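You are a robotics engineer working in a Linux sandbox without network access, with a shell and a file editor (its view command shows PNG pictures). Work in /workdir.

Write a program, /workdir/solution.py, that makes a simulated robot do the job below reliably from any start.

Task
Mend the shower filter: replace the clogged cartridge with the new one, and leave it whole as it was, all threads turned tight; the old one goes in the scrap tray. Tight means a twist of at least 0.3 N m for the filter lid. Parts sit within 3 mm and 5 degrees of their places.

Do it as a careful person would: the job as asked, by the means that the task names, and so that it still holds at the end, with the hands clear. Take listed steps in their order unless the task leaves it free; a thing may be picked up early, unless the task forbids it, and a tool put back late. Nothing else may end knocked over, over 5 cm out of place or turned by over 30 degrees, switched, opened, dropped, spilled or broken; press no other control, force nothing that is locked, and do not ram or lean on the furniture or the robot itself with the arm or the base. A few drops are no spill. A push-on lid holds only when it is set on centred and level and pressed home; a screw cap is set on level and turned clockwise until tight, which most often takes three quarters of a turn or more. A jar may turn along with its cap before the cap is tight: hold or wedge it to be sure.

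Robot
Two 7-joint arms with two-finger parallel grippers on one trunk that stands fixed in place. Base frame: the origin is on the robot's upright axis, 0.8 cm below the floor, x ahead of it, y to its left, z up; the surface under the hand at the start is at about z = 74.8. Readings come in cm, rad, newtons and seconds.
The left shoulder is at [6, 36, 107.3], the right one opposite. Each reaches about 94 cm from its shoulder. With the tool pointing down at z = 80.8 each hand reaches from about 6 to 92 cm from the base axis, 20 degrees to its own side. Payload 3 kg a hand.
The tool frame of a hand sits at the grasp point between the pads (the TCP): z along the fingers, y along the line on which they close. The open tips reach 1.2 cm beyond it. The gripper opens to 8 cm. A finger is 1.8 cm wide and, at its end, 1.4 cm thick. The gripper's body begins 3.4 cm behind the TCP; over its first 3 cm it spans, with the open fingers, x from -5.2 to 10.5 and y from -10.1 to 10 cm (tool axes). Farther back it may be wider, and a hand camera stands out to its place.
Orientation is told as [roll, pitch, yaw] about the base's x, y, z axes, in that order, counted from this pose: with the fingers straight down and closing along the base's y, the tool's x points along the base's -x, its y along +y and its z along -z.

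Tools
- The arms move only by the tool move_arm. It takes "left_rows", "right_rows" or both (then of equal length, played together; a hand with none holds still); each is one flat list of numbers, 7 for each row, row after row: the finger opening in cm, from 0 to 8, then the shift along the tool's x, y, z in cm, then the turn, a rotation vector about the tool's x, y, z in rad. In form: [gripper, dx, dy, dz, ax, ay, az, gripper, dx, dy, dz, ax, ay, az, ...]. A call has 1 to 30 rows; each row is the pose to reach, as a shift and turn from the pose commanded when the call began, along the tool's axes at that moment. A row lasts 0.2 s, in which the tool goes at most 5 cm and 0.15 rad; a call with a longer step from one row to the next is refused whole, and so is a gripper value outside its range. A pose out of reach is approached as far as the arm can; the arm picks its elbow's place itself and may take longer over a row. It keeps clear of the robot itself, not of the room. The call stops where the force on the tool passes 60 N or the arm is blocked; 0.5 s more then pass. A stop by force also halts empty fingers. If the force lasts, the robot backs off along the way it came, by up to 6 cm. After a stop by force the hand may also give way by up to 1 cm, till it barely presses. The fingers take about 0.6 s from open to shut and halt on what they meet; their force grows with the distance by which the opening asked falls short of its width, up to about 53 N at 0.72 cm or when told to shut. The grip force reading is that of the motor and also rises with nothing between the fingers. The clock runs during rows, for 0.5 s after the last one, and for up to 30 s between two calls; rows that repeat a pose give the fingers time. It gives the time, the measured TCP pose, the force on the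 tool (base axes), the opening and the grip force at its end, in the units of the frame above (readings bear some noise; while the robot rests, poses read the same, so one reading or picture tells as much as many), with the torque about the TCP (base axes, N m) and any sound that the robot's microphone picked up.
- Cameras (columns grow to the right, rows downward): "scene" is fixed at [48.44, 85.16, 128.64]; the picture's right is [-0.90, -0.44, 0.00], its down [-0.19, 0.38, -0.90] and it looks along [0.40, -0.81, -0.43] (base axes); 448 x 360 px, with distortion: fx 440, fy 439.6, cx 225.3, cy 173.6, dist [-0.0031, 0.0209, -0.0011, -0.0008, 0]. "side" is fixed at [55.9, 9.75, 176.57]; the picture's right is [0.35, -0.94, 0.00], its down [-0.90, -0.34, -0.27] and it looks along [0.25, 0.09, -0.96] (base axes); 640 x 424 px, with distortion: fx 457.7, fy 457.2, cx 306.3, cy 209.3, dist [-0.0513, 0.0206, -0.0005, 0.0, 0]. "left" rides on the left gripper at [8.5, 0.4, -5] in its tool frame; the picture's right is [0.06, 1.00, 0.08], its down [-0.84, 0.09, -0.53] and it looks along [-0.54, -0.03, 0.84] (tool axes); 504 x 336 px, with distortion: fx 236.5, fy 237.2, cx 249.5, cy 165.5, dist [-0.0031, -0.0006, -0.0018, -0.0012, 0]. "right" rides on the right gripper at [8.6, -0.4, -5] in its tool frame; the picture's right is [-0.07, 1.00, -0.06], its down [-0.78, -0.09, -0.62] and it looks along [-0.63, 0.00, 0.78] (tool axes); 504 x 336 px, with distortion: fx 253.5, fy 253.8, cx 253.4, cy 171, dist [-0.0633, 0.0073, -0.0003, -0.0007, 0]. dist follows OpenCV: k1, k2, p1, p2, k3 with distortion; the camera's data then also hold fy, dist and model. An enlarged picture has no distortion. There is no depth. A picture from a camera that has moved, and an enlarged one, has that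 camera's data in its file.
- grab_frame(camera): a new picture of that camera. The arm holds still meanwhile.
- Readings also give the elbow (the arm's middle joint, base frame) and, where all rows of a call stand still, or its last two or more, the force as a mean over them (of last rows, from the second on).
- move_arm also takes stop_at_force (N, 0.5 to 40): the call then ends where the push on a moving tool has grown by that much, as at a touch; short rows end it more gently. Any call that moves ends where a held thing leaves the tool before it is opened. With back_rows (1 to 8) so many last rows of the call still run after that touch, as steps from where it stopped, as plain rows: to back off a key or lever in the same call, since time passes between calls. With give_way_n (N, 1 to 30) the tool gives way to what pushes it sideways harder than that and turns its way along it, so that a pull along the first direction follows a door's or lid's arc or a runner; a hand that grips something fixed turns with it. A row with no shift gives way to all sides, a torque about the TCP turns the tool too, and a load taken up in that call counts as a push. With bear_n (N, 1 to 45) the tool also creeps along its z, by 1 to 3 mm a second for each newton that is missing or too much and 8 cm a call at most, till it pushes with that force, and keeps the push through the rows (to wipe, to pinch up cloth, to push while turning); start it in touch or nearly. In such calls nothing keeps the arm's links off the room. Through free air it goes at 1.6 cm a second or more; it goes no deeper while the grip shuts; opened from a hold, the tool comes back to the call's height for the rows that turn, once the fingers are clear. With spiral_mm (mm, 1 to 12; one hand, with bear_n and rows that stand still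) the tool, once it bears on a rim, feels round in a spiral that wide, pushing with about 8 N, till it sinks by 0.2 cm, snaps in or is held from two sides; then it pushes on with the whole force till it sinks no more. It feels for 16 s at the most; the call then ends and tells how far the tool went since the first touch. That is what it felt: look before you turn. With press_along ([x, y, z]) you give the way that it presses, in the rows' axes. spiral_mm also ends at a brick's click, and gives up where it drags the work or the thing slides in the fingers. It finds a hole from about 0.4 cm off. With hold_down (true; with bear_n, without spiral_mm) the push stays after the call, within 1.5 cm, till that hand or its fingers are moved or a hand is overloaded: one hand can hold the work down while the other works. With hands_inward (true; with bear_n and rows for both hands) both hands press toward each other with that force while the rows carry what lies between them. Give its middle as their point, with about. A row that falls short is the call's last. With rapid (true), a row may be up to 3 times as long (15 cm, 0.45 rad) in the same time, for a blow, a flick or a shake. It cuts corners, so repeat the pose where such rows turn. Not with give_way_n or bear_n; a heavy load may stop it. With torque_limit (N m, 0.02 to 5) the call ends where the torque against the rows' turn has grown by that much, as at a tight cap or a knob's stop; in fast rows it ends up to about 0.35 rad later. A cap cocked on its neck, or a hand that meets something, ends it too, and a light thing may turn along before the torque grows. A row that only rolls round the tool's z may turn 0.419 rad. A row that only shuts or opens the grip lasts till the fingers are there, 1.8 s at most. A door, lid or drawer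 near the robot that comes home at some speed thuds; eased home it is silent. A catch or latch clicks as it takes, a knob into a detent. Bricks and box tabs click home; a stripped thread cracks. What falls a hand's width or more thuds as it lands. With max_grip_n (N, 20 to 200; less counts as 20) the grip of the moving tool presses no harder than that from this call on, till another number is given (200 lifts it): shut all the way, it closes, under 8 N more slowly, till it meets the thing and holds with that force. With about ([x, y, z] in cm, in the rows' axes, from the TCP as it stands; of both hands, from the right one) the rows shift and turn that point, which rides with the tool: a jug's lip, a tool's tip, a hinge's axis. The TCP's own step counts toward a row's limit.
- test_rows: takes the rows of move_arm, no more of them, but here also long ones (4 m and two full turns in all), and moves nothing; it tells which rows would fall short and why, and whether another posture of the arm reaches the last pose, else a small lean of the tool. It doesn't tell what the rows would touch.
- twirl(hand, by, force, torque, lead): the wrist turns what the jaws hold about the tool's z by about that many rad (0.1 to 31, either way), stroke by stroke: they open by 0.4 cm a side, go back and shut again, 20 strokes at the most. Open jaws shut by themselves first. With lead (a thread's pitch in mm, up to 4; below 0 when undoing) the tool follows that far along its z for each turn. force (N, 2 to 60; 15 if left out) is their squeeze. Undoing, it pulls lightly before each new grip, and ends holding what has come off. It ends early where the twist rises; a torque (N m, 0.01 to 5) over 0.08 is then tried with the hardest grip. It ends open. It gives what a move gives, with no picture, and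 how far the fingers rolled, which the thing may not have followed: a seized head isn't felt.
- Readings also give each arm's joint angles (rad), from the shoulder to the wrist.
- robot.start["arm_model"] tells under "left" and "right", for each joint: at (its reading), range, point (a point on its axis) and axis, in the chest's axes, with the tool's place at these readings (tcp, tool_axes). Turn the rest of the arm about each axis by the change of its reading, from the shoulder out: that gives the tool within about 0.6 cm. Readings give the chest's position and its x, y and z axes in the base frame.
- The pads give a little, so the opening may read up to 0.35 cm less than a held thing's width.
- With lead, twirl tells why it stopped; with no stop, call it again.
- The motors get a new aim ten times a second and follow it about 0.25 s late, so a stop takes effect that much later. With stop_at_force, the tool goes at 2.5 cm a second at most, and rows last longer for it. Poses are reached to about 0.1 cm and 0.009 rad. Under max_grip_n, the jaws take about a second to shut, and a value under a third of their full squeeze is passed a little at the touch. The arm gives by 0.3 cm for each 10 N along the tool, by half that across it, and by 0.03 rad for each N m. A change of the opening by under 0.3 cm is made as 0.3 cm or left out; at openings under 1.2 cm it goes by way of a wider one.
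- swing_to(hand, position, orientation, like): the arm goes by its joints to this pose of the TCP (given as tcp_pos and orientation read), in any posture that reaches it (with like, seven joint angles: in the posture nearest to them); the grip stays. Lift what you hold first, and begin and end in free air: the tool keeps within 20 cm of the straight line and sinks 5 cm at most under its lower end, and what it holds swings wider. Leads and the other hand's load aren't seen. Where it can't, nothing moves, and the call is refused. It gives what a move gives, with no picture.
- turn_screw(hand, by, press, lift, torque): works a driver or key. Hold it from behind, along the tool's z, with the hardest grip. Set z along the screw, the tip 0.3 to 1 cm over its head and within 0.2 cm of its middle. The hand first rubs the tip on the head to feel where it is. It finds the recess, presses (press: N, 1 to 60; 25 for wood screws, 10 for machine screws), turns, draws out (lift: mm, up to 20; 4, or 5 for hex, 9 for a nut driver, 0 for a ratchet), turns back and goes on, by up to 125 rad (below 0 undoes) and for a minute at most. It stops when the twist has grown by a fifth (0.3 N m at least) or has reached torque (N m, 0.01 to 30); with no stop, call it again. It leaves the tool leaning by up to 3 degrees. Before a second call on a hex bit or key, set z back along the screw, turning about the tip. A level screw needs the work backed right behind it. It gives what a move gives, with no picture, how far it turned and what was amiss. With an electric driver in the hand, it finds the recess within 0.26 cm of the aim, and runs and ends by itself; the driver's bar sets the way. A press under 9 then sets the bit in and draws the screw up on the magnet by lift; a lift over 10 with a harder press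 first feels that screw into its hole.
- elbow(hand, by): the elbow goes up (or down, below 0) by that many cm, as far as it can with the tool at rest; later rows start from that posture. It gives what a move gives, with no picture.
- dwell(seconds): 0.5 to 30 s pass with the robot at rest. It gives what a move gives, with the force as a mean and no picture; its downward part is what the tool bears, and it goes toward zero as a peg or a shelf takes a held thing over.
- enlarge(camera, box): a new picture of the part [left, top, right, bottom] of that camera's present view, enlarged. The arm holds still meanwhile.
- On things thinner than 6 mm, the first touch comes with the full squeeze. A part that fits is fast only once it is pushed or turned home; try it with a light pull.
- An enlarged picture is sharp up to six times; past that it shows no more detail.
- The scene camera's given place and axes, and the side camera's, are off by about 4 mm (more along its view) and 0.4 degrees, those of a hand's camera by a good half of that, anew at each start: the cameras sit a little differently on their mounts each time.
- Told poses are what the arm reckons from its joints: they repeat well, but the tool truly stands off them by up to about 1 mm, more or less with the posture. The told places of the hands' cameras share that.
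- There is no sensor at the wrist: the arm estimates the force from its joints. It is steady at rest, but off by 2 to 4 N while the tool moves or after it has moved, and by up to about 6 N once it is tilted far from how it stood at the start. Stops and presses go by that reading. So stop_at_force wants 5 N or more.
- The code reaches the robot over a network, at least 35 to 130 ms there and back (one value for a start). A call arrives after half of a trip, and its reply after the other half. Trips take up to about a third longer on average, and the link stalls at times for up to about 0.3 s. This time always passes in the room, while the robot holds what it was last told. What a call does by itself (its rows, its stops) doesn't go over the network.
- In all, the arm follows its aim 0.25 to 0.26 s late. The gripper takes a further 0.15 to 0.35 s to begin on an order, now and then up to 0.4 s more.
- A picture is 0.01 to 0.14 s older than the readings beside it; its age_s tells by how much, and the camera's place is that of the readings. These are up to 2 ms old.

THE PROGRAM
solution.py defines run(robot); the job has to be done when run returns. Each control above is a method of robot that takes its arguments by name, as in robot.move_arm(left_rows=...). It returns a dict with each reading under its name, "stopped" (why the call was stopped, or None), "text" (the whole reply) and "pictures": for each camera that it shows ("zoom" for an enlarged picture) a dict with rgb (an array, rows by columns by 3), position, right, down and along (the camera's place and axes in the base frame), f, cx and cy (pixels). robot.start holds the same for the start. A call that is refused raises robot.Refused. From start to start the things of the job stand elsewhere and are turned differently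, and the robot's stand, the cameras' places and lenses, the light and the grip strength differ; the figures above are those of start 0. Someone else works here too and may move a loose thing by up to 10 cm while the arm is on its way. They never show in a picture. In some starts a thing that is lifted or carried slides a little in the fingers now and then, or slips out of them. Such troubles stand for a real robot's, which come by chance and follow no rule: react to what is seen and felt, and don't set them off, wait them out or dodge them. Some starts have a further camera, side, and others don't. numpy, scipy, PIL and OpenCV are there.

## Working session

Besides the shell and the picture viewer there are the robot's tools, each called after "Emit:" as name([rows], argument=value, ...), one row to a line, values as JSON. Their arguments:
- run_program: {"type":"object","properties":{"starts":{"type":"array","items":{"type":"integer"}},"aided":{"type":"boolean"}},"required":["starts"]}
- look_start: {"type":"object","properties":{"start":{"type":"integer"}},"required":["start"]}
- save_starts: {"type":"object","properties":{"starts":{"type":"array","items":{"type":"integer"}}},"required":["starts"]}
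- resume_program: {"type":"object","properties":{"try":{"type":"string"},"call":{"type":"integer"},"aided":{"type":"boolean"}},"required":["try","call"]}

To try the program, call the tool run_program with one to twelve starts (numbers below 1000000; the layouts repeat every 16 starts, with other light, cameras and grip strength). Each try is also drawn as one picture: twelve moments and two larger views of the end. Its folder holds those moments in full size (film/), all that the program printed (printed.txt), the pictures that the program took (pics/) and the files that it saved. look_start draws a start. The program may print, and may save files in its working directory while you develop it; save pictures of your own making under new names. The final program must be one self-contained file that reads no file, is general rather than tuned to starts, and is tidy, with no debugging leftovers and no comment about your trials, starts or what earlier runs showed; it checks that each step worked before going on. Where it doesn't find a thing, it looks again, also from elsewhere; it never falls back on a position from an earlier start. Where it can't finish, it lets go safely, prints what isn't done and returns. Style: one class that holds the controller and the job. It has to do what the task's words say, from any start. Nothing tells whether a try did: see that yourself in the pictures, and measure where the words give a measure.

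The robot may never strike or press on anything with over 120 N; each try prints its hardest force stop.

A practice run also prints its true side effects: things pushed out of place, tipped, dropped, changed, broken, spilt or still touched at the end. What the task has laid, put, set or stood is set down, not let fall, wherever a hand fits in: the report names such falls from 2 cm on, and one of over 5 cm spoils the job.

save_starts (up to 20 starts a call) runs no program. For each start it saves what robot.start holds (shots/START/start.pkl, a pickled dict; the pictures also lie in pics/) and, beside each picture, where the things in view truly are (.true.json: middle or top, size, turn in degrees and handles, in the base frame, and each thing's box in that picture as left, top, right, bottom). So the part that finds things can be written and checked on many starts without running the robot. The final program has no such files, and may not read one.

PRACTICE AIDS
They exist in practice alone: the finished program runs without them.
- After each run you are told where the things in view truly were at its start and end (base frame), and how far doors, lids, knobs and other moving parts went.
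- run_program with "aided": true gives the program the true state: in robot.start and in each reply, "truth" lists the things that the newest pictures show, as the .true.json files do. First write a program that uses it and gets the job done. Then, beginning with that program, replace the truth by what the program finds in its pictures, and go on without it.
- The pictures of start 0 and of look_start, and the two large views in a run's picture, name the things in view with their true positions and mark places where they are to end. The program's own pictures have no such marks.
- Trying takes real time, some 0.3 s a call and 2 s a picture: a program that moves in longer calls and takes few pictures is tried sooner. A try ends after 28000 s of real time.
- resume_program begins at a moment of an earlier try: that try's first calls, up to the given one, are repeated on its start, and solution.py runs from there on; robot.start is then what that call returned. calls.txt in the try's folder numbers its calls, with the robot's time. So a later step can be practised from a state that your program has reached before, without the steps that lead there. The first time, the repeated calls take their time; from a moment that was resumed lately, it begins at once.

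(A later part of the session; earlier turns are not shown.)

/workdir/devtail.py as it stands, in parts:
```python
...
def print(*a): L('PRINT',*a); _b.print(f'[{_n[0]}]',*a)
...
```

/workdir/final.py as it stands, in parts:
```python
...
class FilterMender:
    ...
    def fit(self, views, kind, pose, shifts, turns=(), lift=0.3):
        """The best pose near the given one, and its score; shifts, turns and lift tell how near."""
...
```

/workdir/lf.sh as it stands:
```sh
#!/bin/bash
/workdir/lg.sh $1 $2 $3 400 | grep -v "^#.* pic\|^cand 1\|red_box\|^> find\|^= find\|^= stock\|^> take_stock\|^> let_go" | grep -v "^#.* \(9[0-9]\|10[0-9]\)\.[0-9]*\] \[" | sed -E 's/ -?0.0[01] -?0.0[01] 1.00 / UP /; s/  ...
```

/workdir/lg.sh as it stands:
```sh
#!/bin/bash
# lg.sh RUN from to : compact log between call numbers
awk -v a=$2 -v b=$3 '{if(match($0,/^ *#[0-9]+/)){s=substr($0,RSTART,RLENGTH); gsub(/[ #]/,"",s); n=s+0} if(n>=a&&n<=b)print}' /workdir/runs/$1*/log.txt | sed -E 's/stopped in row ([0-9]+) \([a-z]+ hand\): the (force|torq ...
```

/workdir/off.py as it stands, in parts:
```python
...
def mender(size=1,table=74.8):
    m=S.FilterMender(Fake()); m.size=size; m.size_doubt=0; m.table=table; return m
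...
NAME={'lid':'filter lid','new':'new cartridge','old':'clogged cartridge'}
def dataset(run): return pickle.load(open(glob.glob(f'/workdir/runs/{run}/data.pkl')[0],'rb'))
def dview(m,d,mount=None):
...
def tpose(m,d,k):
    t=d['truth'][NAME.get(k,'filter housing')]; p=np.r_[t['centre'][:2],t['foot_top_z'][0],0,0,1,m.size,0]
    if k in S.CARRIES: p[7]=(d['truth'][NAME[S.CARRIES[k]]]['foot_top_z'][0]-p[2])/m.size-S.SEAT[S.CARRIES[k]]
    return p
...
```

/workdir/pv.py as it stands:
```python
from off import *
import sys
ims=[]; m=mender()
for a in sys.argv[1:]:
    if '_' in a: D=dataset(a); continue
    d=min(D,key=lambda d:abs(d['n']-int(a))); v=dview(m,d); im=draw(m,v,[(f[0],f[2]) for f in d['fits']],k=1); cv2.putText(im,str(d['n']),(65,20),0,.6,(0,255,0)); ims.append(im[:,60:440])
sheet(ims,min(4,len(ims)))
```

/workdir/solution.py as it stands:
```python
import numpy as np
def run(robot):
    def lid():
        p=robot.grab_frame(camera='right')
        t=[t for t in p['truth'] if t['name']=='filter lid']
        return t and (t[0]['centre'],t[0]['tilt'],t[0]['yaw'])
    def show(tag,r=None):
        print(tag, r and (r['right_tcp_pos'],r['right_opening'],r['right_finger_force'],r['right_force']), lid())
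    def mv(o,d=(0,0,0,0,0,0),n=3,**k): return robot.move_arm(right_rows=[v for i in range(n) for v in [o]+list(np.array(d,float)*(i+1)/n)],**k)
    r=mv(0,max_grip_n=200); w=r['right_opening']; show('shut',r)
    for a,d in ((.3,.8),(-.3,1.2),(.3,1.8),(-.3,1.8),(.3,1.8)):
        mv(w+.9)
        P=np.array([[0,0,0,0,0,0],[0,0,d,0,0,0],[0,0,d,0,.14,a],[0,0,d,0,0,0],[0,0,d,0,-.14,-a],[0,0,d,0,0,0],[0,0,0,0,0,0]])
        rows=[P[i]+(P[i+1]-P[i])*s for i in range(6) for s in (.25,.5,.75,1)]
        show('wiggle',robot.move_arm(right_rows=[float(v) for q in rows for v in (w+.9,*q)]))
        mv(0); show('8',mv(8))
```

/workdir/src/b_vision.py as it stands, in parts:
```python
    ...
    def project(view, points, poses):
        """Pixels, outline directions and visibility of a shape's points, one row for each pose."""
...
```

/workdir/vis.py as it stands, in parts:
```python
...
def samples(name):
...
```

Emit:
resume_program(try="030_start3", call=291, aided=true)

```text
start 3: the program ran to its end; ended at 479 s after 32 calls; force stops 0; side effects: filter housing was pushed out of place; picture: runs/038_start3/film.png
truly, at the start (base frame, cm): new cartridge middle [77.5, 32.2, 79.8], turned -42.0 degrees; filter lid middle [80.3, 14.0, 84.2], turned -85.0 degrees; scrap tray top [84.3, -2.3, 75.9], turned 97.0 degrees; scrap tray middle [84.3, -2.3, 76.9], turned 97.0 degrees; filter housing middle [80.3, 14.0, 79.1], turned -85.0 degrees
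truly, at the end (base frame, cm): new cartridge middle [77.5, 32.2, 79.8], turned -42.0 degrees; filter lid middle [67.6, -1.0, 83.0], turned -60.0 degrees; scrap tray top [84.3, -2.3, 75.9], turned 97.0 degrees; filter housing middle [67.6, -1.0, 77.9], turned -60.0 degrees; scrap tray middle [84.3, -2.3, 76.9], turned 97.0 degrees; shower filter kit board middle [82.7, 13.7, 74.9], turned -84.0 degrees
shut ([67.51, -0.41, 83.14], 5.36, 35.1, [1.6, -0.9, -1.2]) ([67.6, -0.4, 83.0], 1, -68.0)
wiggle ([67.51, -0.47, 83.14], 6.23, 0.1, [1.0, -0.2, -3.7]) ([68.0, -0.4, 83.1], 1, -68.0)
8 ([67.54, -0.43, 83.18], 7.98, 0.1, [2.3, -0.1, -2.1]) ([67.7, -0.5, 83.0], 0, -67.0)
wiggle ([67.5, -0.37, 83.14], 6.27, 0.1, [0.5, -1.4, -2.7]) ([67.7, -0.6, 83.0], 0, -67.0)
8 ([67.53, -0.37, 83.15], 7.94, 0.0, [0.3, -0.9, -2.7]) ([67.7, -0.6, 83.0], 0, -67.0)
wiggle ([67.51, -0.41, 83.09], 6.23, 0.1, [2.6, -0.2, -2.0]) ([67.7, -0.7, 83.0], 0, -64.0)
8 ([67.48, -0.41, 83.11], 8.02, 0.1, [1.4, -0.7, -2.5]) ([67.6, -0.7, 83.0], 0, -64.0)
wiggle ([67.5, -0.4, 83.09], 6.31, 0.0, [2.4, -0.6, -2.5]) ([68.1, -0.8, 83.0], 0, -61.0)
8 ([67.51, -0.39, 83.11], 8.02, 0.1, [2.7, 0.2, -0.8]) ([67.7, -0.8, 83.0], 0, -62.0)
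wiggle ([67.5, -0.39, 83.09], 6.31, 0.1, [0.4, 0.8, -2.5]) ([67.7, -1.0, 83.0], 0, -60.0)
8 ([67.5, -0.4, 83.09], 8.02, 0.0, [0.6, 0.6, -2.1]) ([67.6, -1.0, 83.0], 0, -60.0)
```

```bash
cd /workdir && ./lf.sh 030_start27 24 40 150; ./lf.sh 030_start29 28 58 150 | grep -v "^#"; grep -h "= calibrate" runs/030_*/log.txt | cut -c1-190; ./lg.sh 025_start11 436 440 200 | grep -v cand; python3 pv.py 030_start27 31 030_start29 41 44 47 50 53 56
```

```text
= rest filter ([78.74 13.89 75.26 UP 1.01 0.12],0.58) T [78.4 13.7] foot 75.2 tilt 0 yaw -76.0 |  foot 82.3 yaw -12.0
#26 l n1 [78.77 13.98 89.5] [0.002 -0.003 -0.3] F [1.4 -0.4 -0.2] tw 0.06 o 7.99 
#27 l n10 [78.69 13.86 84.81] [0.0 0.002 -0.293] F [1.1 0.2 0.4] tw -0.06 o 7.99 
= rest filter ([78.77 13.92 75.26 UP 1.02 0.01],0.53) T [78.4 13.7] foot 75.2 tilt 0 yaw -76.0 |  foot 82.3 yaw -12.0
#29 l n3 [78.66 13.8 84.87] [0.0 0.002 -0.295] F [1.2 0.4 -0.6] tw -0.03 o 6.12 
> lift
#30 l n3 [78.7 13.88 86.64] [-0.003 0.002 -0.293] F [2.9 1.2 0.5] tw -0.01 o 6.05 
= fit filter ([78.68 13.90 77.06 UP 1.01 0.09],0.05) T [78.6 14.3] foot 75.1 tilt 3 yaw -77.0 |  foot 82.2 yaw -13.0
= fit filter ([80.55 13.45 74.77 -0.10 0.03 0.99 1.01 0.07],0.18) T [78.6 14.3] foot 75.1 tilt 3 yaw -77.0 |  foot 82.2 yaw -13.0
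PRINT Setback: the filter is not to be seen in the hand.
#32 l n3 [78.68 13.87 86.64] [-0.002 0.002 -0.293] F [1.7 1.1 1.5] tw 0.00 o 6.05 
#33 l n3 [78.68 13.86 86.64] [-0.002 0.002 -0.293] F [1.6 1.1 1.4] tw 0.00 o 6.05 
#34 l n21 [78.7 13.84 86.64] [-0.002 0.0 -0.293] F [2.9 1.8 -0.1] tw -0.01 o 6.05 STOP3 force
#35 l n24 [78.74 13.85 86.63] [-0.003 0.0 -0.293] F [2.1 1.2 -0.4] tw 0.04 o 6.05 STOP4 force
#36 l n3 [78.7 13.82 86.59] [0.004 0.004 -0.293] F [1.4 0.9 -0.1] tw 0.09 o 7.96 
> lift
= fit filter ([79.22 7.76 77.24 UP 1.04 0.07],0.38) T [79.2 7.5] foot 77.2 tilt 1 yaw -95.0 |  foot 84.3 yaw -95.0
= fit filter ([79.14 7.80 77.32 0.03 -0.01 1.00 1.04 0.00],0.43) T [79.2 7.5] foot 77.2 tilt 1 yaw -95.0 |  foot 84.3 yaw -95.0
> set_down [64.67 0.00] 74.51
= fit filter ([64.75 0.02 77.16 UP 1.04 0.00],0.37) T [64.6 -0.2] foot 77.1 tilt 1 yaw -95.0 |  foot 84.2 yaw -95.0
= fit filter ([64.82 0.01 76.98 UP 1.04 0.09],0.38) T [64.6 -0.2] foot 77.1 tilt 1 yaw -95.0 |  foot 84.2 yaw -95.0
> release filter [64.70 -0.04 74.49 UP 1.04 0.00]
= rest filter ([64.71 -0.05 74.51 UP 1.04 0.03],0.45) T [64.7 -0.3] foot 74.5 tilt 0 yaw -95.0 |  foot 81.6 yaw -95.0
> calibrate
PRINT Setback: the views of the filter do not agree.
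 = calibrate {'right': '[-0.28 0.01 0.49 0.31 0.09 -0.04]', 'left': '[0.25 -0.08 -0.59 0.07 -0.87 -0.13]'} table 74.35 size 0.888 [65.67 -0.12 74.34 0.00 0.00 1.00 0.89 0.02] truth@56 [65.7,
 = calibrate {'right': '[-0.04 -0.14 0.04 -0.13 0.37 0.65]', 'left': '[-0.31 -0.02 0.03 0.10 -0.91 -0.16]'} table 73.40 size 1.024 [65.27 -0.26 73.32 0.00 0.00 1.00 1.02 0.27] truth@57 [65.3
 = calibrate {'right': '[-0.20 0.04 -0.02 0.08 -0.40 -0.05]', 'left': '[-0.15 0.09 0.10 0.25 -0.02 0.13]'} table 73.53 size 0.955 [63.67 -0.07 73.51 0.00 0.00 1.00 0.95 0.07] truth@57 [63.7,
 = calibrate {'right': '[-0.02 -0.08 -0.20 -0.09 -0.01 -0.33]', 'left': '[-0.00 -0.11 0.09 0.01 -0.02 0.19]'} table 74.52 size 1.001 [64.51 -0.18 74.48 0.00 0.00 1.00 1.00 0.04] truth@56 [64
 = calibrate {'right': '[-0.13 -0.02 0.26 0.09 0.33 -0.35]', 'left': '[0.09 -0.28 0.06 0.27 0.46 0.52]'} table 74.06 size 1.001 [63.82 -0.22 73.97 0.00 0.00 1.00 1.00 0.28] truth@88 [63.8, -
 = calibrate {'right': '[0.31 0.04 -0.19 -0.11 -0.09 -0.18]', 'left': '[-0.14 -0.39 0.15 -0.59 0.14 -0.04]'} table 74.51 size 1.029 [64.67 -0.44 74.48 0.00 0.00 1.00 1.03 0.06] truth@91 [64.
 = calibrate {'right': '[-0.08 0.13 0.20 0.05 0.05 -0.81]', 'left': '[0.09 -0.11 -0.07 -0.44 -0.75 -0.98]'} table 74.29 size 0.887 [65.94 -0.11 74.27 0.00 0.00 1.00 0.89 -0.02] truth@56 [65.
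 = calibrate {'right': '[-0.28 0.04 -0.07 -0.44 0.22 -0.09]', 'left': '[-0.05 -0.25 0.34 0.09 0.30 -0.14]'} table 74.46 size 1.018 [65.93 -0.36 74.39 0.00 0.00 1.00 1.02 0.01] truth@56 [65.9
 = calibrate {'right': '[0.16 -0.02 -0.03 0.25 0.29 -0.88]', 'left': '[0.06 0.15 -0.32 0.26 -0.09 -0.34]'} table 74.51 size 1.002 [65.68 0.23 74.47 0.00 0.00 1.00 1.00 0.04] truth@56 [65.7, 
 = calibrate {'right': '[0.20 -0.06 -0.30 -0.12 -0.22 -0.47]', 'left': '[-0.09 0.00 0.17 0.16 -0.24 -0.15]'} table 74.47 size 1.000 [65.83 -0.01 74.45 0.00 0.00 1.00 1.00 0.03] truth@56 [65.
 = calibrate {'right': '[0.16 0.06 -0.23 -0.29 -0.37 -0.12]', 'left': '[-0.07 -0.06 -0.05 -0.34 -0.26 -0.36]'} table 73.61 size 0.956 [63.48 -0.07 73.54 0.00 0.00 1.00 0.96 0.10] truth@57 [6
 = calibrate {'right': '[-0.05 0.18 0.04 0.09 -0.38 0.14]', 'left': '[0.11 0.17 0.16 -0.20 -0.33 -0.02]'} table 74.48 size 0.998 [65.76 0.33 74.45 0.00 0.00 1.00 1.00 0.04] truth@56 [65.7, 0
#436 t1107.6 r n17 [61.88 -31.0 105.08] [0.0 -0.004 0.0] F [-1.5 -0.7 2.7] tw -0.18 o 7.96 
#437 t1111.5 l n17 [76.16 8.07 96.35] [-0.004 0.002 -1.274] F [0.5 0.6 0.5] tw -0.17 o 8.0  left hand out of reach approached as far as the arm can: row 16 (row 16: joint 1 at its end (1 is at the sho
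#438 pic left
#439 t1112.9 l n22 [76.12 7.87 96.35] [-0.004 0.002 -1.173] F [0.3 -0.2 1.1] tw -0.18 o 8.0  left hand out of reach approached as far as the arm can: row 3 (row 3: joint 1 at its end (1 is at the shou
#440 t1114.0 l n17 [76.04 7.81 96.35] [-0.002 -0.003 -1.063] F [-0.1 1.3 1.1] tw -0.17 o 8.0  left hand out of reach approached as far as the arm can: row 2 (row 2: joint 1 at its end (1 is at the sho
PRINT Setback: the left hand fell short: out of reach.
> let_go
```

View /workdir/v/a.png

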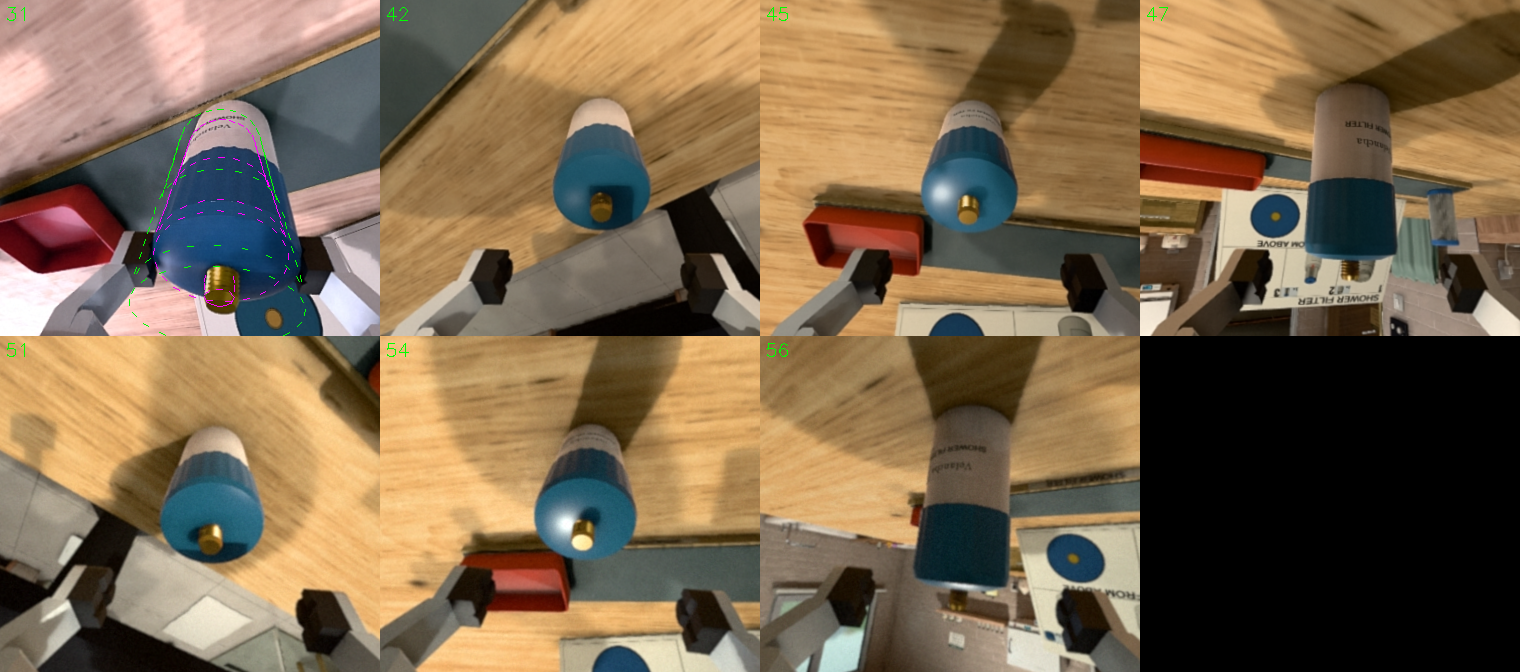

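```bash
cd /workdir && cat > tintstat.py <<'E'
from off import *
import glob,sys
m=mender(); R={}
for run in sorted(glob.glob('runs/02[235]_*')+glob.glob('runs/030_*')+glob.glob('runs/0[4-9]*')):
    run=run[5:]
    try: D=dataset(run)
    except Exception as e: continue
    for d in D:
        items=[(f[0],f[2]) for f in d['fits'][:1] if f[0]!='flank']
        if not items and 40<d['n']<58 and run.startswith('030') and d['tool'][2]<93: m.size=d['size']; items=[('filter',tpose(m,d,'filter'))]
        for k,p in items:
            t=d['truth'].get(NAME.get(k,'filter housing'))
            if not t or np.linalg.norm(np.array(t['centre'][:2])-p[:2])>1: continue
            v=dview(m,d); T=m.samples[k][1]
            x,y,_,_,seen=m.project(v,T,p[None].astype(np.float32))
            c=cv2.remap(v.rgb,x,y,cv2.INTER_LINEAR)[0]
            for tint in range(4):
                s=seen[0]&(T[:,4]==tint)
                if s.sum()<4: continue
                r,g,b=np.median(c[s],0)
                R.setdefault((tint,k),[]).append(((b-r)/(b+r+10),(r-g)/(r+g+10),(r+g+b)/3/np.median(v.rgb.mean(2))))
np.set_printoptions(precision=2,suppress=True,linewidth=200)
for k,a in sorted(R.items()):
    q=np.percentile(a,[0,3,50,97,100],axis=0).T; print(['BLUE','BROWN','PALE','PLAIN'][k[0]],k[1],len(a),'cool',q[0],'ruddy',q[1],'light',q[2])
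E
python3 tintstat.py
```

```text
BLUE filter 545 cool [0.01 0.13 0.37 0.52 0.6 ] ruddy [-0.49 -0.41 -0.25 -0.04  0.  ] light [0.26 0.28 0.45 0.69 0.98]
BLUE lid 134 cool [0.23 0.25 0.42 0.54 0.62] ruddy [-0.54 -0.44 -0.29 -0.14 -0.08] light [0.09 0.35 0.45 0.62 0.7 ]
BLUE loaded 31 cool [0.07 0.12 0.32 0.61 0.62] ruddy [-0.47 -0.46 -0.13 -0.03 -0.02] light [0.28 0.29 0.48 0.62 0.67]
BLUE new 79 cool [0.16 0.24 0.46 0.56 0.62] ruddy [-0.49 -0.43 -0.32 -0.12 -0.04] light [0.28 0.29 0.41 0.59 0.62]
BROWN clogged 28 cool [-0.83 -0.81 -0.75 -0.66 -0.57] ruddy [0.17 0.17 0.22 0.32 0.33] light [0.12 0.13 0.18 0.27 0.27]
BROWN old 65 cool [-0.86 -0.85 -0.78 -0.6  -0.58] ruddy [0.16 0.17 0.26 0.43 0.49] light [0.19 0.2  0.27 0.45 0.45]
PALE clogged 28 cool [-0.29 -0.21 -0.09 -0.07 -0.06] ruddy [0.02 0.03 0.06 0.12 0.12] light [0.7  0.75 1.   1.28 1.29]
PALE filter 545 cool [-0.34 -0.23 -0.12 -0.04  0.07] ruddy [-0.04  0.02  0.07  0.13  0.15] light [0.6  0.68 0.96 1.54 1.8 ]
PALE housing 11 cool [-0.31 -0.28 -0.13 -0.07 -0.07] ruddy [0.03 0.03 0.07 0.13 0.14] light [0.76 0.76 0.84 1.14 1.17]
PALE loaded 31 cool [-0.23 -0.2  -0.09 -0.02 -0.02] ruddy [0.01 0.01 0.04 0.09 0.09] light [0.46 0.48 0.63 0.73 0.79]
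PALE new 79 cool [-0.25 -0.21 -0.09 -0.01  0.02] ruddy [-0.01 -0.    0.04  0.07  0.09] light [0.31 0.32 0.6  0.75 0.77]
PLAIN clogged 27 cool [-0.66 -0.65 -0.43 -0.32 -0.31] ruddy [0.08 0.09 0.14 0.18 0.23] light [0.22 0.23 0.39 0.5  0.51]
PLAIN filter 398 cool [-0.87 -0.83 -0.66 -0.28 -0.02] ruddy [0.02 0.07 0.16 0.25 0.3 ] light [0.22 0.24 0.4  0.92 1.15]
PLAIN housing 11 cool [-0.29 -0.27 -0.1   0.01  0.01] ruddy [-0.02 -0.02  0.03  0.1   0.1 ] light [0.33 0.34 0.4  0.53 0.54]
PLAIN lid 104 cool [-0.87 -0.86 -0.73 -0.36  0.14] ruddy [0.01 0.06 0.19 0.27 0.3 ] light [0.2  0.22 0.3  0.78 0.84]
PLAIN old 65 cool [-0.8  -0.76 -0.55 -0.21 -0.07] ruddy [0.05 0.08 0.21 0.34 0.52] light [0.16 0.2  0.35 0.77 1.16]
```

```bash
cd /workdir && cat > t29.py <<'E'
from off import *
m=mender(); D=dataset('030_start29'); np.set_printoptions(precision=2,suppress=True)
for d in D:
    if 40<d['n']<58 or 75<d['n']<92:
        if d['tool'][2]>93: continue
        m.size=d['size']; m.table=d['table']; v=dview(m,d); p=tpose(m,d,'filter'); p,s=m.fit([v],'filter',p,0.3*np.eye(3),0.02*np.eye(3)[:2]); T=m.samples['filter'][1]
        x,y,_,_,seen=m.project(v,T,p[None].astype(np.float32)); c=cv2.remap(v.rgb,x,y,cv2.INTER_LINEAR)[0]; t=cv2.remap(v.tints,x,y,cv2.INTER_LINEAR)[0]
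        print(d['n'],round(s,2),[(k,np.median(c[seen[0]&(T[:,4]==k)],0).round(),t[seen[0]&(T[:,4]==k),k].mean().round(2)) for k in (0,2)])
E
python3 t29.py
```

```text
42 0.58 [(0, array([57., 83., 95.], dtype=float32), np.float32(0.87)), (2, array([207., 178., 151.], dtype=float32), np.float32(1.0))]
45 0.53 [(0, array([42., 78., 85.], dtype=float32), np.float32(0.71)), (2, array([131., 119., 106.], dtype=float32), np.float32(1.0))]
47 0.64 [(0, array([11., 34., 42.], dtype=float32), np.float32(1.0)), (2, array([91., 77., 62.], dtype=float32), np.float32(0.98))]
51 0.55 [(0, array([ 50.,  84., 102.], dtype=float32), np.float32(0.75)), (2, array([187., 164., 138.], dtype=float32), np.float32(1.0))]
54 0.49 [(0, array([58., 78., 74.], dtype=float32), np.float32(0.65)), (2, array([118.,  99.,  84.], dtype=float32), np.float32(1.0))]
56 0.59 [(0, array([15., 34., 39.], dtype=float32), np.float32(1.0)), (2, array([98., 82., 65.], dtype=float32), np.float32(1.0))]
77 0.59 [(0, array([44., 77., 88.], dtype=float32), np.float32(0.93)), (2, array([186., 160., 136.], dtype=float32), np.float32(1.0))]
80 0.55 [(0, array([38., 71., 72.], dtype=float32), np.float32(0.66)), (2, array([98., 82., 68.], dtype=float32), np.float32(1.0))]
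82 0.64 [(0, array([10., 31., 38.], dtype=float32), np.float32(1.0)), (2, array([84., 71., 57.], dtype=float32), np.float32(0.98))]
86 0.57 [(0, array([ 48.,  87., 104.], dtype=float32), np.float32(0.77)), (2, array([190., 164., 139.], dtype=float32), np.float32(1.0))]
89 0.48 [(0, array([54., 75., 73.], dtype=float32), np.float32(0.65)), (2, array([107.,  90.,  76.], dtype=float32), np.float32(1.0))]
91 0.56 [(0, array([16., 38., 44.], dtype=float32), np.float32(1.0)), (2, array([105.,  88.,  69.], dtype=float32), np.float32(1.0))]
```

```bash
cd /workdir && wc -l src/* && cat build.sh ed.py && cat src/a_head.py src/b_*.py
```

```text
  106 src/a_head.py
  167 src/b_vision.py
  144 src/c_finding.py
  145 src/d_motion.py
  242 src/e_handling.py
  182 src/f_twohands.py
  138 src/g_job.py
 1124 total
#!/bin/bash
cd /workdir; cat src/*.py > final.py
if [ "$1" = final ]; then cp final.py solution.py; else cat final.py devtail.py $1 > solution.py; fi
python3 -m py_compile solution.py && wc -l final.py
def sub(f,a,b):
    import glob; f=glob.glob('/workdir/src/'+f+'*')[0] if len(f)==1 else f
    s=open(f).read(); assert s.count(a)==1,(f,a,s.count(a)); open(f,'w').write(s.replace(a,b))
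def method(f,name,text):
    import glob,re; f=glob.glob('/workdir/src/'+f+'*')[0]; s=open(f).read()
    m=re.search(r'(    @staticmethod\n)?    def '+name+r'\(.*?(?=^    (def |@|# -)|^def |\Z)',s,re.S|re.M); assert m,name
    open(f,'w').write(s[:m.start()]+(text.strip('\n')+'\n\n' if text else '')+s[m.end():])
"""Mends a shower filter: lid off, old cartridge into the tray, new one in, lid on tight.

Lengths are in cm, angles in rad. A thing's pose is [foot (3), axis (3), size, lift], where lift
tells how far a lid or cartridge on the housing stands above its seat. A tool's pose is
[TCP (3), yaw, bank, lean]; with a lean above zero the fingers point along the yaw.
"""
from itertools import product
from types import SimpleNamespace

import cv2
import numpy as np
from scipy.linalg import null_space
from scipy.spatial.transform import Rotation

UP = np.array([0.0, 0.0, 1.0])
QUARTER = np.pi / 2

# The robot.
SIDE = {'right': -1, 'left': 1}
SHOULDER = np.array([6.0, 36.0, 107.3])
WRIST, REACH = 21.5, 77.0  # from the TCP back to the wrist, and from there to the shoulder
ROLL = 2.4  # how far the wrist rolls either way from the middle of its range
OPEN, TIP, PAD_GIVE = 8.0, 1.2, 0.03
HAND_OUTLINE = np.array([
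    *product([-0.9, 0.9], [-4.7, 4.7], [TIP]),  # fingertips
    *product([0], [-6, 6], [-1.5]),  # knuckles
    *product([-2.4, 0, 2.4], np.linspace(-10, 10, 9), [-3.4, -8]),  # palm
    *product([-5.2], [-3, 0, 3], [-4.6, -8]),  # back of the hand
    *product([6.6, 10.6], [-2.2, 2.2], [-3.4, -6.6]),  # camera
    *product([-4.5, 4.5], [-4, 0, 4], [-12, -16, -20, -24])])  # wrist
MOUNT_DOUBT = np.array([[0.25], [0.005]])  # how far a camera may be shifted and turned on its hand
REST = (62, 31, 0)  # x, y and yaw of the left hand; the right one mirrors it
VANTAGES = [(59, 17, 0), (58, 42, 0.3), (70, 16, -0.4), (48, 24, 0.5)]

# The room. Heights count from the table, whose own height is felt.
TABLE = 74.8
BOARD, TRAY_FLOOR, TRAY_RIM, TRAY_RADIUS = 1.2, 1.6, 4.4, 8.0
TRAVEL_HEIGHT, SURVEY_HEIGHT = 22.0, 31.0
CLEARANCE = 1.6  # under a load
SEARCH_X, SEARCH_Y = (45, 97), (-66, 72)

# The filter at size 1. The housing goes by four names, after what it carries.
STATES = ['filter', 'clogged', 'housing', 'loaded', 'filter']
NAMES = {'lid': 'lid', 'old': 'old cartridge', 'new': 'new cartridge', 'filter': 'filter',
         'clogged': 'housing', 'housing': 'housing', 'loaded': 'housing'}
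CARRIES = {'filter': 'lid', 'clogged': 'old', 'loaded': 'new'}
SEAT = {'lid': 6.9, 'old': 0.85, 'new': 0.85}
LIFTS = {'filter': [1], 'clogged': range(1, 8), 'loaded': range(1, 8)}  # where the part may stick
RIM, BODY_WIDTH, LEAD = 8.1, 5.75, 0.048
BLUE, BROWN, PALE, PLAIN = range(4)

# A shape has walls (radius, from, to, tint, view), rings (radius, height, view of the near half,
# and of the far one if it ever shows) and faces (radius, height, tint, view).
BELOW, ANY, ABOVE = -1, 0, 1  # from where a feature is in view
LID = ([(3.03, 0, 4.0, BLUE, ANY), (0.59, 4.7, 5.8, PLAIN, ABOVE)],
       [(3.02, 0, ANY, BELOW), (2.7, 0, BELOW, BELOW), (2.97, 3.63, ABOVE), (2.92, 4.25, ANY, ABOVE),
        (0.54, 5.83, ABOVE, ABOVE)],
       [(2.2, 4.4, BLUE, ABOVE), (1.0, 0, BLUE, BELOW)])
BODY = ([(2.92, 0.2, 6.9, PALE, ANY)], [(2.91, 0.2, ANY, BELOW)], [(1.5, 0, PALE, BELOW)])
NECK = ([], [(2.91, 6.9, ANY), (2.42, RIM, ABOVE)], [])
MOUTH = ([], [(2.91, 6.9, ANY), (2.42, RIM, ABOVE, ABOVE)], [(1.4, RIM, PLAIN, ABOVE)])
OLD_HEAD, NEW_HEAD = (([(2.25, 8.8, 9.4, cap, ANY), (2.16, 7.3, 8.8, pleats, ANY)],
                       [(2.25, 8.8, ANY), (2.08, 9.6, ANY, ABOVE), (0.61, 9.6, ABOVE, ABOVE)],
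                       [(1.4, 9.6, cap, ABOVE)]) for cap, pleats in ((PLAIN, BROWN), (BLUE, PALE)))
OLD_FOOT, NEW_FOOT = (([(2.25, 0.2, 0.8, cap, ANY), (2.16, 0.8, 7.3, pleats, ANY)],
                       [(2.14, 0.8, ANY), (2.24, 0.18, ANY, BELOW), (0.61, 0, BELOW, BELOW)],
                       [(1.4, 0, cap, BELOW)]) for cap, pleats in ((PLAIN, BROWN), (BLUE, PALE)))
KINDS = {name: SimpleNamespace(fixed=fixed, lifted=lifted, radius=radius, height=height, grip=grip, wall=wall)
         for name, fixed, lifted, radius, height, grip, wall in [
             ('lid', [LID], [], 3.03, 5.8, 3.1, 4.2),
             ('old', [OLD_FOOT, OLD_HEAD], [], 2.25, 9.6, 8.0, 9.4),
             ('new', [NEW_FOOT, NEW_HEAD], [], 2.25, 9.6, 8.0, 9.4),
             ('filter', [BODY], [LID], 3.03, 12.8, 10.1, 11.1),
             ('clogged', [BODY, NECK], [OLD_HEAD], 2.9, 10.45, 7.4, RIM),
             ('loaded', [BODY, NECK], [NEW_HEAD], 2.9, 10.45, 7.4, RIM),
             ('housing', [BODY, MOUTH], [], 2.9, RIM, 6.6, 6.9),
             ('flank', [BODY, NECK], [], 2.9, RIM, 6.6, 6.9)]}  # what shows of it under a load

# Matching scores, forces (N) and twists (N m).
FAINT, LIKELY, SURE = 0.14, 0.19, 0.27
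TOUCH, PUSH, PRESS = 7, 24, 40
LOOSE, SNUG, TIGHT = 0.3, 0.5, 0.8
SWING = 0.45  # half a stroke of the twisting hand while the other one holds the housing
ATTEMPTS = 10


class FilterMender:
    """The controller and the job. A step that goes wrong raises RuntimeError and is tried again."""

    def __init__(self, robot):
        self.robot = robot
        self.reading = robot.start
        self.jaws = dict.fromkeys(SIDE, OPEN)
        self.mounts = {}  # the shift and turn of each hand's camera from what is told
        self.random = np.random.default_rng(0)
        self.samples = {kind: self.sample(kind) for kind in KINDS}
        self.table = TABLE
        self.size, self.size_doubt = 0.96, 0.04
        self.stage = 0  # index into STATES of what the housing was when this step began
        self.body = 'filter'  # what it is now
        self.things = {}  # poses of what is neither held nor in the tray
        self.bare = []  # places where the table itself has been felt
        self.load = None
        self.tray = self.home = self.bench = None
        self.held_strokes = 2

    # ---------------------------------------------------------------- matching shapes to pictures

    @staticmethod
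    def sample(kind):
        """Outline points and tinted points as (radius, height, angle, view, sort, lifted).

        Angles of -1 and 1 are the limbs as the camera sees them, and 0 faces the camera.
        """
        edges, tints = [], []
        for shape in KINDS[kind].fixed + KINDS[kind].lifted:
            walls, rings, faces = shape
            lifted = shape in KINDS[kind].lifted
            base = SEAT[CARRIES[kind]] if lifted else 0
            for radius, low, high, tint, view in walls:
                heights = np.linspace(low, high, int(np.ceil((high - low) * 1.5)) + 2)[1:-1] + base
                edges += product([radius], heights, [-1, 1], [view], [1], [lifted])
                heights = np.linspace(low, high, 5)[1:-1] + base
                tints += product([radius], heights, [-0.55, 0, 0.55], [view], [tint], [lifted])
            for radius, height, *views in rings:
                for half, view in enumerate(views):
                    angles = np.linspace(-1, 1, (19 if radius > 1 else 7) + 6 * half)[1::2] + 2 * half
                    edges += product([radius], [height + base], (angles + 2) % 4 - 2, [view], [0], [lifted])
            for radius, height, tint, view in faces:
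                tints += product([radius], [height + base], np.arange(-2, 2, 0.5), [view], [tint], [lifted])
        return np.array(edges, np.float32), np.array(tints, np.float32)

    def look(self, hand):
        """Takes a picture and works out its maps of edge directions and of tints."""
        picture = self.robot.grab_frame(camera=hand)['pictures'][hand]
        lens = np.array([[picture['f'], 0, picture['cx']],
                         [0, picture.get('fy', picture['f']), picture['cy']], [0, 0, 1]])
        distortion = np.array(picture.get('dist', [0] * 5), float)
        rgb = cv2.undistort(np.asarray(picture['rgb']), lens, distortion).astype(np.float32)
        edges = []
        level = cv2.GaussianBlur(rgb.mean(2), (0, 0), 8)[..., None] + 25
        for blur, crest in ((2.2, 1), (0.9, 5)):
            smooth = cv2.GaussianBlur(rgb, (0, 0), blur)
            across, down = (cv2.Sobel(smooth, -1, *way) * blur / 8 / level for way in ((1, 0), (0, 1)))
            power = (across ** 2 + down ** 2).sum(2) + 1e-9
            doubled = np.dstack([(across ** 2 - down ** 2).sum(2), 2 * (across * down).sum(2)])
            power = cv2.dilate(power, np.ones((crest, crest)))
            edges.append(doubled / (power + 0.03 * np.sqrt(power))[..., None])
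        shift, turn = self.mounts.get(hand, np.zeros((2, 3))) @ self.axes(self.pose(hand)).T
        place = picture['position'] + shift
        matrix = lens @ Rotation.from_rotvec(turn).apply([picture['right'], picture['down'], picture['along']])
        return SimpleNamespace(rgb=smooth, edges=edges, tints=self.tints(smooth),
                               place=place.astype(np.float32), matrix=matrix.astype(np.float32))

    @staticmethod
    def tints(rgb):
        """How well each pixel goes with each tint."""
        def ramp(value, none, full):
            return np.clip((value - none) / (full - none), 0, 1)

        red, green, blue = cv2.split(rgb)
        cool, ruddy = (blue - red) / (blue + red + 10), (red - green) / (red + green + 10)
        light = rgb.mean(2) / np.median(rgb.mean(2))
        plain = ramp(cool, 0.22, 0.08) * ramp(ruddy, 0.75, 0.55)
        brown = plain * ramp(light, 0.6, 0.45) * ramp(cool, -0.1, -0.25)
        pale = plain * ramp(light, 0.12, 0.25) * ramp(cool, -0.42, -0.26) * ramp(ruddy, 0.3, 0.2)
        return np.dstack([ramp(cool, 0.02, 0.18), brown, pale, plain])

    @staticmethod
    def project(view, points, poses):
        """Pixels, outline directions and visibility of a shape's points, one row for each pose."""
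        radius, height, angle, side, sort, lifted = points.T
        axis = poses[:, 3:6] / np.linalg.norm(poses[:, 3:6], axis=1, keepdims=True)
        sight = view.place - poses[:, :3]
        above = (sight * axis).sum(1, keepdims=True)
        front = sight - above * axis
        distance = np.linalg.norm(front, axis=1, keepdims=True) + 1e-6
        front /= distance
        radius = radius * poses[:, 6:7]
        height = (height + lifted * np.maximum(poses[:, 7:8], -0.3)) * poses[:, 6:7]
        limb = np.arccos(np.minimum(radius / distance, 1))
        turn = np.clip(angle, -1, 1) * limb + (angle - np.clip(angle, -1, 1)) * (np.pi - limb)
        cos, sin = np.cos(turn), np.sin(turn)
        foot, axis, front, flank = ((v @ view.matrix.T).T[:, :, None]
                                    for v in (-sight, axis, front, np.cross(axis, front)))
        ray = foot + height * axis + radius * (cos * front + sin * flank)
        x, y = ray[:2] / np.maximum(ray[2], 0.5)
        tangent = np.where(sort > 0, axis, cos * flank - sin * front)
        rows, columns = view.rgb.shape[:2]
        seen = (side * (above - height) >= 0) & (x > 0) & (y > 0) & (x < columns - 1) & (y < rows - 1)
        return x, y, tangent[0] - x * tangent[2], tangent[1] - y * tangent[2], seen

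    def score(self, views, kind, poses, fine):
        """How well each pose agrees with the pictures' edges and tints."""
        poses = np.atleast_2d(poses).astype(np.float32)
        outline, tinted = self.samples[kind]
        wanted, total = tinted[:, 4].astype(int), 0
        for view in views:
            x, y, dx, dy, seen = self.project(view, outline, poses)
            edge = cv2.remap(view.edges[fine], x, y, cv2.INTER_LINEAR)
            along = (edge[..., 0] * (dy * dy - dx * dx) - 2 * edge[..., 1] * dx * dy) / (dx * dx + dy * dy + 1e-9)
            least = (outline[:, 3] == ANY).sum() * (0.8 if fine else 1.2)
            edges = (along * seen).sum(1) / np.maximum(seen.sum(1), least)
            x, y, _, _, seen = self.project(view, tinted, poses)
            wrong = (1 - cv2.remap(view.tints, x, y, cv2.INTER_LINEAR)[:, np.arange(len(wanted)), wanted]) * seen
            shares = [wrong[:, wanted == tint].sum(1) / np.maximum(seen[:, wanted == tint].sum(1), 8)
                      for tint in set(wanted)]
            total += edges * (0.3 + 0.7 * np.prod(1 - np.square(shares), axis=0))
        return total / len(views)

    def search(self, views, kind, pose, freedoms, effort=1):
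        """The shares of the freedoms (a set for each view) that make the pose agree best."""
        count = len(freedoms[0])
        mean, spread = np.zeros(count), np.eye(count)
        for turn in range(18 * effort):
            tries = np.clip(self.random.multivariate_normal(mean, spread, 150 * effort if turn > 1 else 1000), -3, 3)
            merit = sum(self.score([view], kind, pose + tries @ ways, turn >= 5) for view, ways in zip(views, freedoms))
            best = tries[np.argsort(0.002 * (tries ** 2).sum(1) - merit)[:20 * effort]]
            spread = 0.2 * spread + 0.8 * (best - mean).T @ (best - mean) / len(best)
            mean = best.mean(0)
        return mean, float(np.median(merit)) / len(views)

    def fit(self, views, kind, pose, shifts, turns=(), lift=0.3):
        """The best pose near the given one, and its score; shifts, turns and lift tell how near."""
        freedoms = [np.r_[shift, np.zeros(5)] for shift in shifts]
        for turn in turns:
            sway = np.cross(turn, pose[3:6])
            freedoms.append(np.r_[-sway * KINDS[kind].grip * self.size, sway, 0, 0])
        freedoms += [np.eye(8)[6] * self.size_doubt, np.eye(8)[7] * lift * (kind in CARRIES)]
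        freedoms = np.array([way for way in freedoms if way.any()])
        pose = np.r_[pose[:6], self.size, pose[7]]
        shares, score = self.search(views, kind, pose, [freedoms] * len(views))
        pose = pose + shares @ freedoms
        return np.r_[pose[:3], pose[3:6] / np.linalg.norm(pose[3:6]), pose[6], max(pose[7], 0)], score

    @staticmethod
    def postures(kind, heading):
        """The ways in which a thing rests on a flat top, as its axis and the height of its middle."""
        flat = np.array([np.cos(heading), np.sin(heading), 0])
        postures = [(UP, KINDS[kind].height / 2), (flat, KINDS[kind].radius)]
        return postures + [(0.5426 * flat - 0.84 * UP, 2.68)] * (kind == 'lid')  # on its stub and shoulder

    def rests(self, kind, pose):
        """The poses near that one in which a thing rests flat on the table, the board or the tray."""
        half = KINDS[kind].height / 2
        middle = self.along(pose, half)
        levels = [0] if any(np.linalg.norm(middle[:2] - spot) < 3.5 for spot in self.bare) else [0, BOARD, TRAY_FLOOR]
        rests = []
        for (axis, height), level in product(self.postures(kind, np.arctan2(pose[4], pose[3])), levels):
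            drop = middle[2] - self.table - level - height * self.size
            if abs(drop) < 1.5 and (self.upright(pose) if axis is UP else axis @ pose[3:6] > np.cos(0.3)):
                for lift in {pose[7], max(pose[7] + drop, 0) if kind in CARRIES and abs(drop) > 0.5 else pose[7]}:
                    rests.append((abs(drop), np.r_[middle - drop * UP - axis * half * self.size, axis, pose[6], lift]))
        return rests

    def fit_resting(self, views, kind, pose, doubt):
        """Fits a thing at rest: flat on what bears it, unless the pictures clearly say otherwise."""
        shifts = np.diag([doubt, doubt, 0.4])
        free, score = self.fit(views, kind, pose, shifts, 0.08 * null_space([pose[3:6]]).T)
        fits = [(score - (0.22 / len(views) if self.rests(kind, free) else 0.08), free, score)]
        for drop, start in self.rests(kind, pose) or self.rests(kind, free):
            flat, score = self.fit(views, kind, start, shifts[:2], [0.08 * UP])
            fits.append((score - 0.07 * np.sqrt(drop), flat, score))
        return max(fits, key=lambda fit: fit[0])[1:]

    @staticmethod
    def upright(pose):
        return pose[5] > np.cos(0.12)

    def along(self, pose, height):
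        """The point of a thing's axis at that height over its foot."""
        return pose[:3] + pose[3:6] * height * self.size
```

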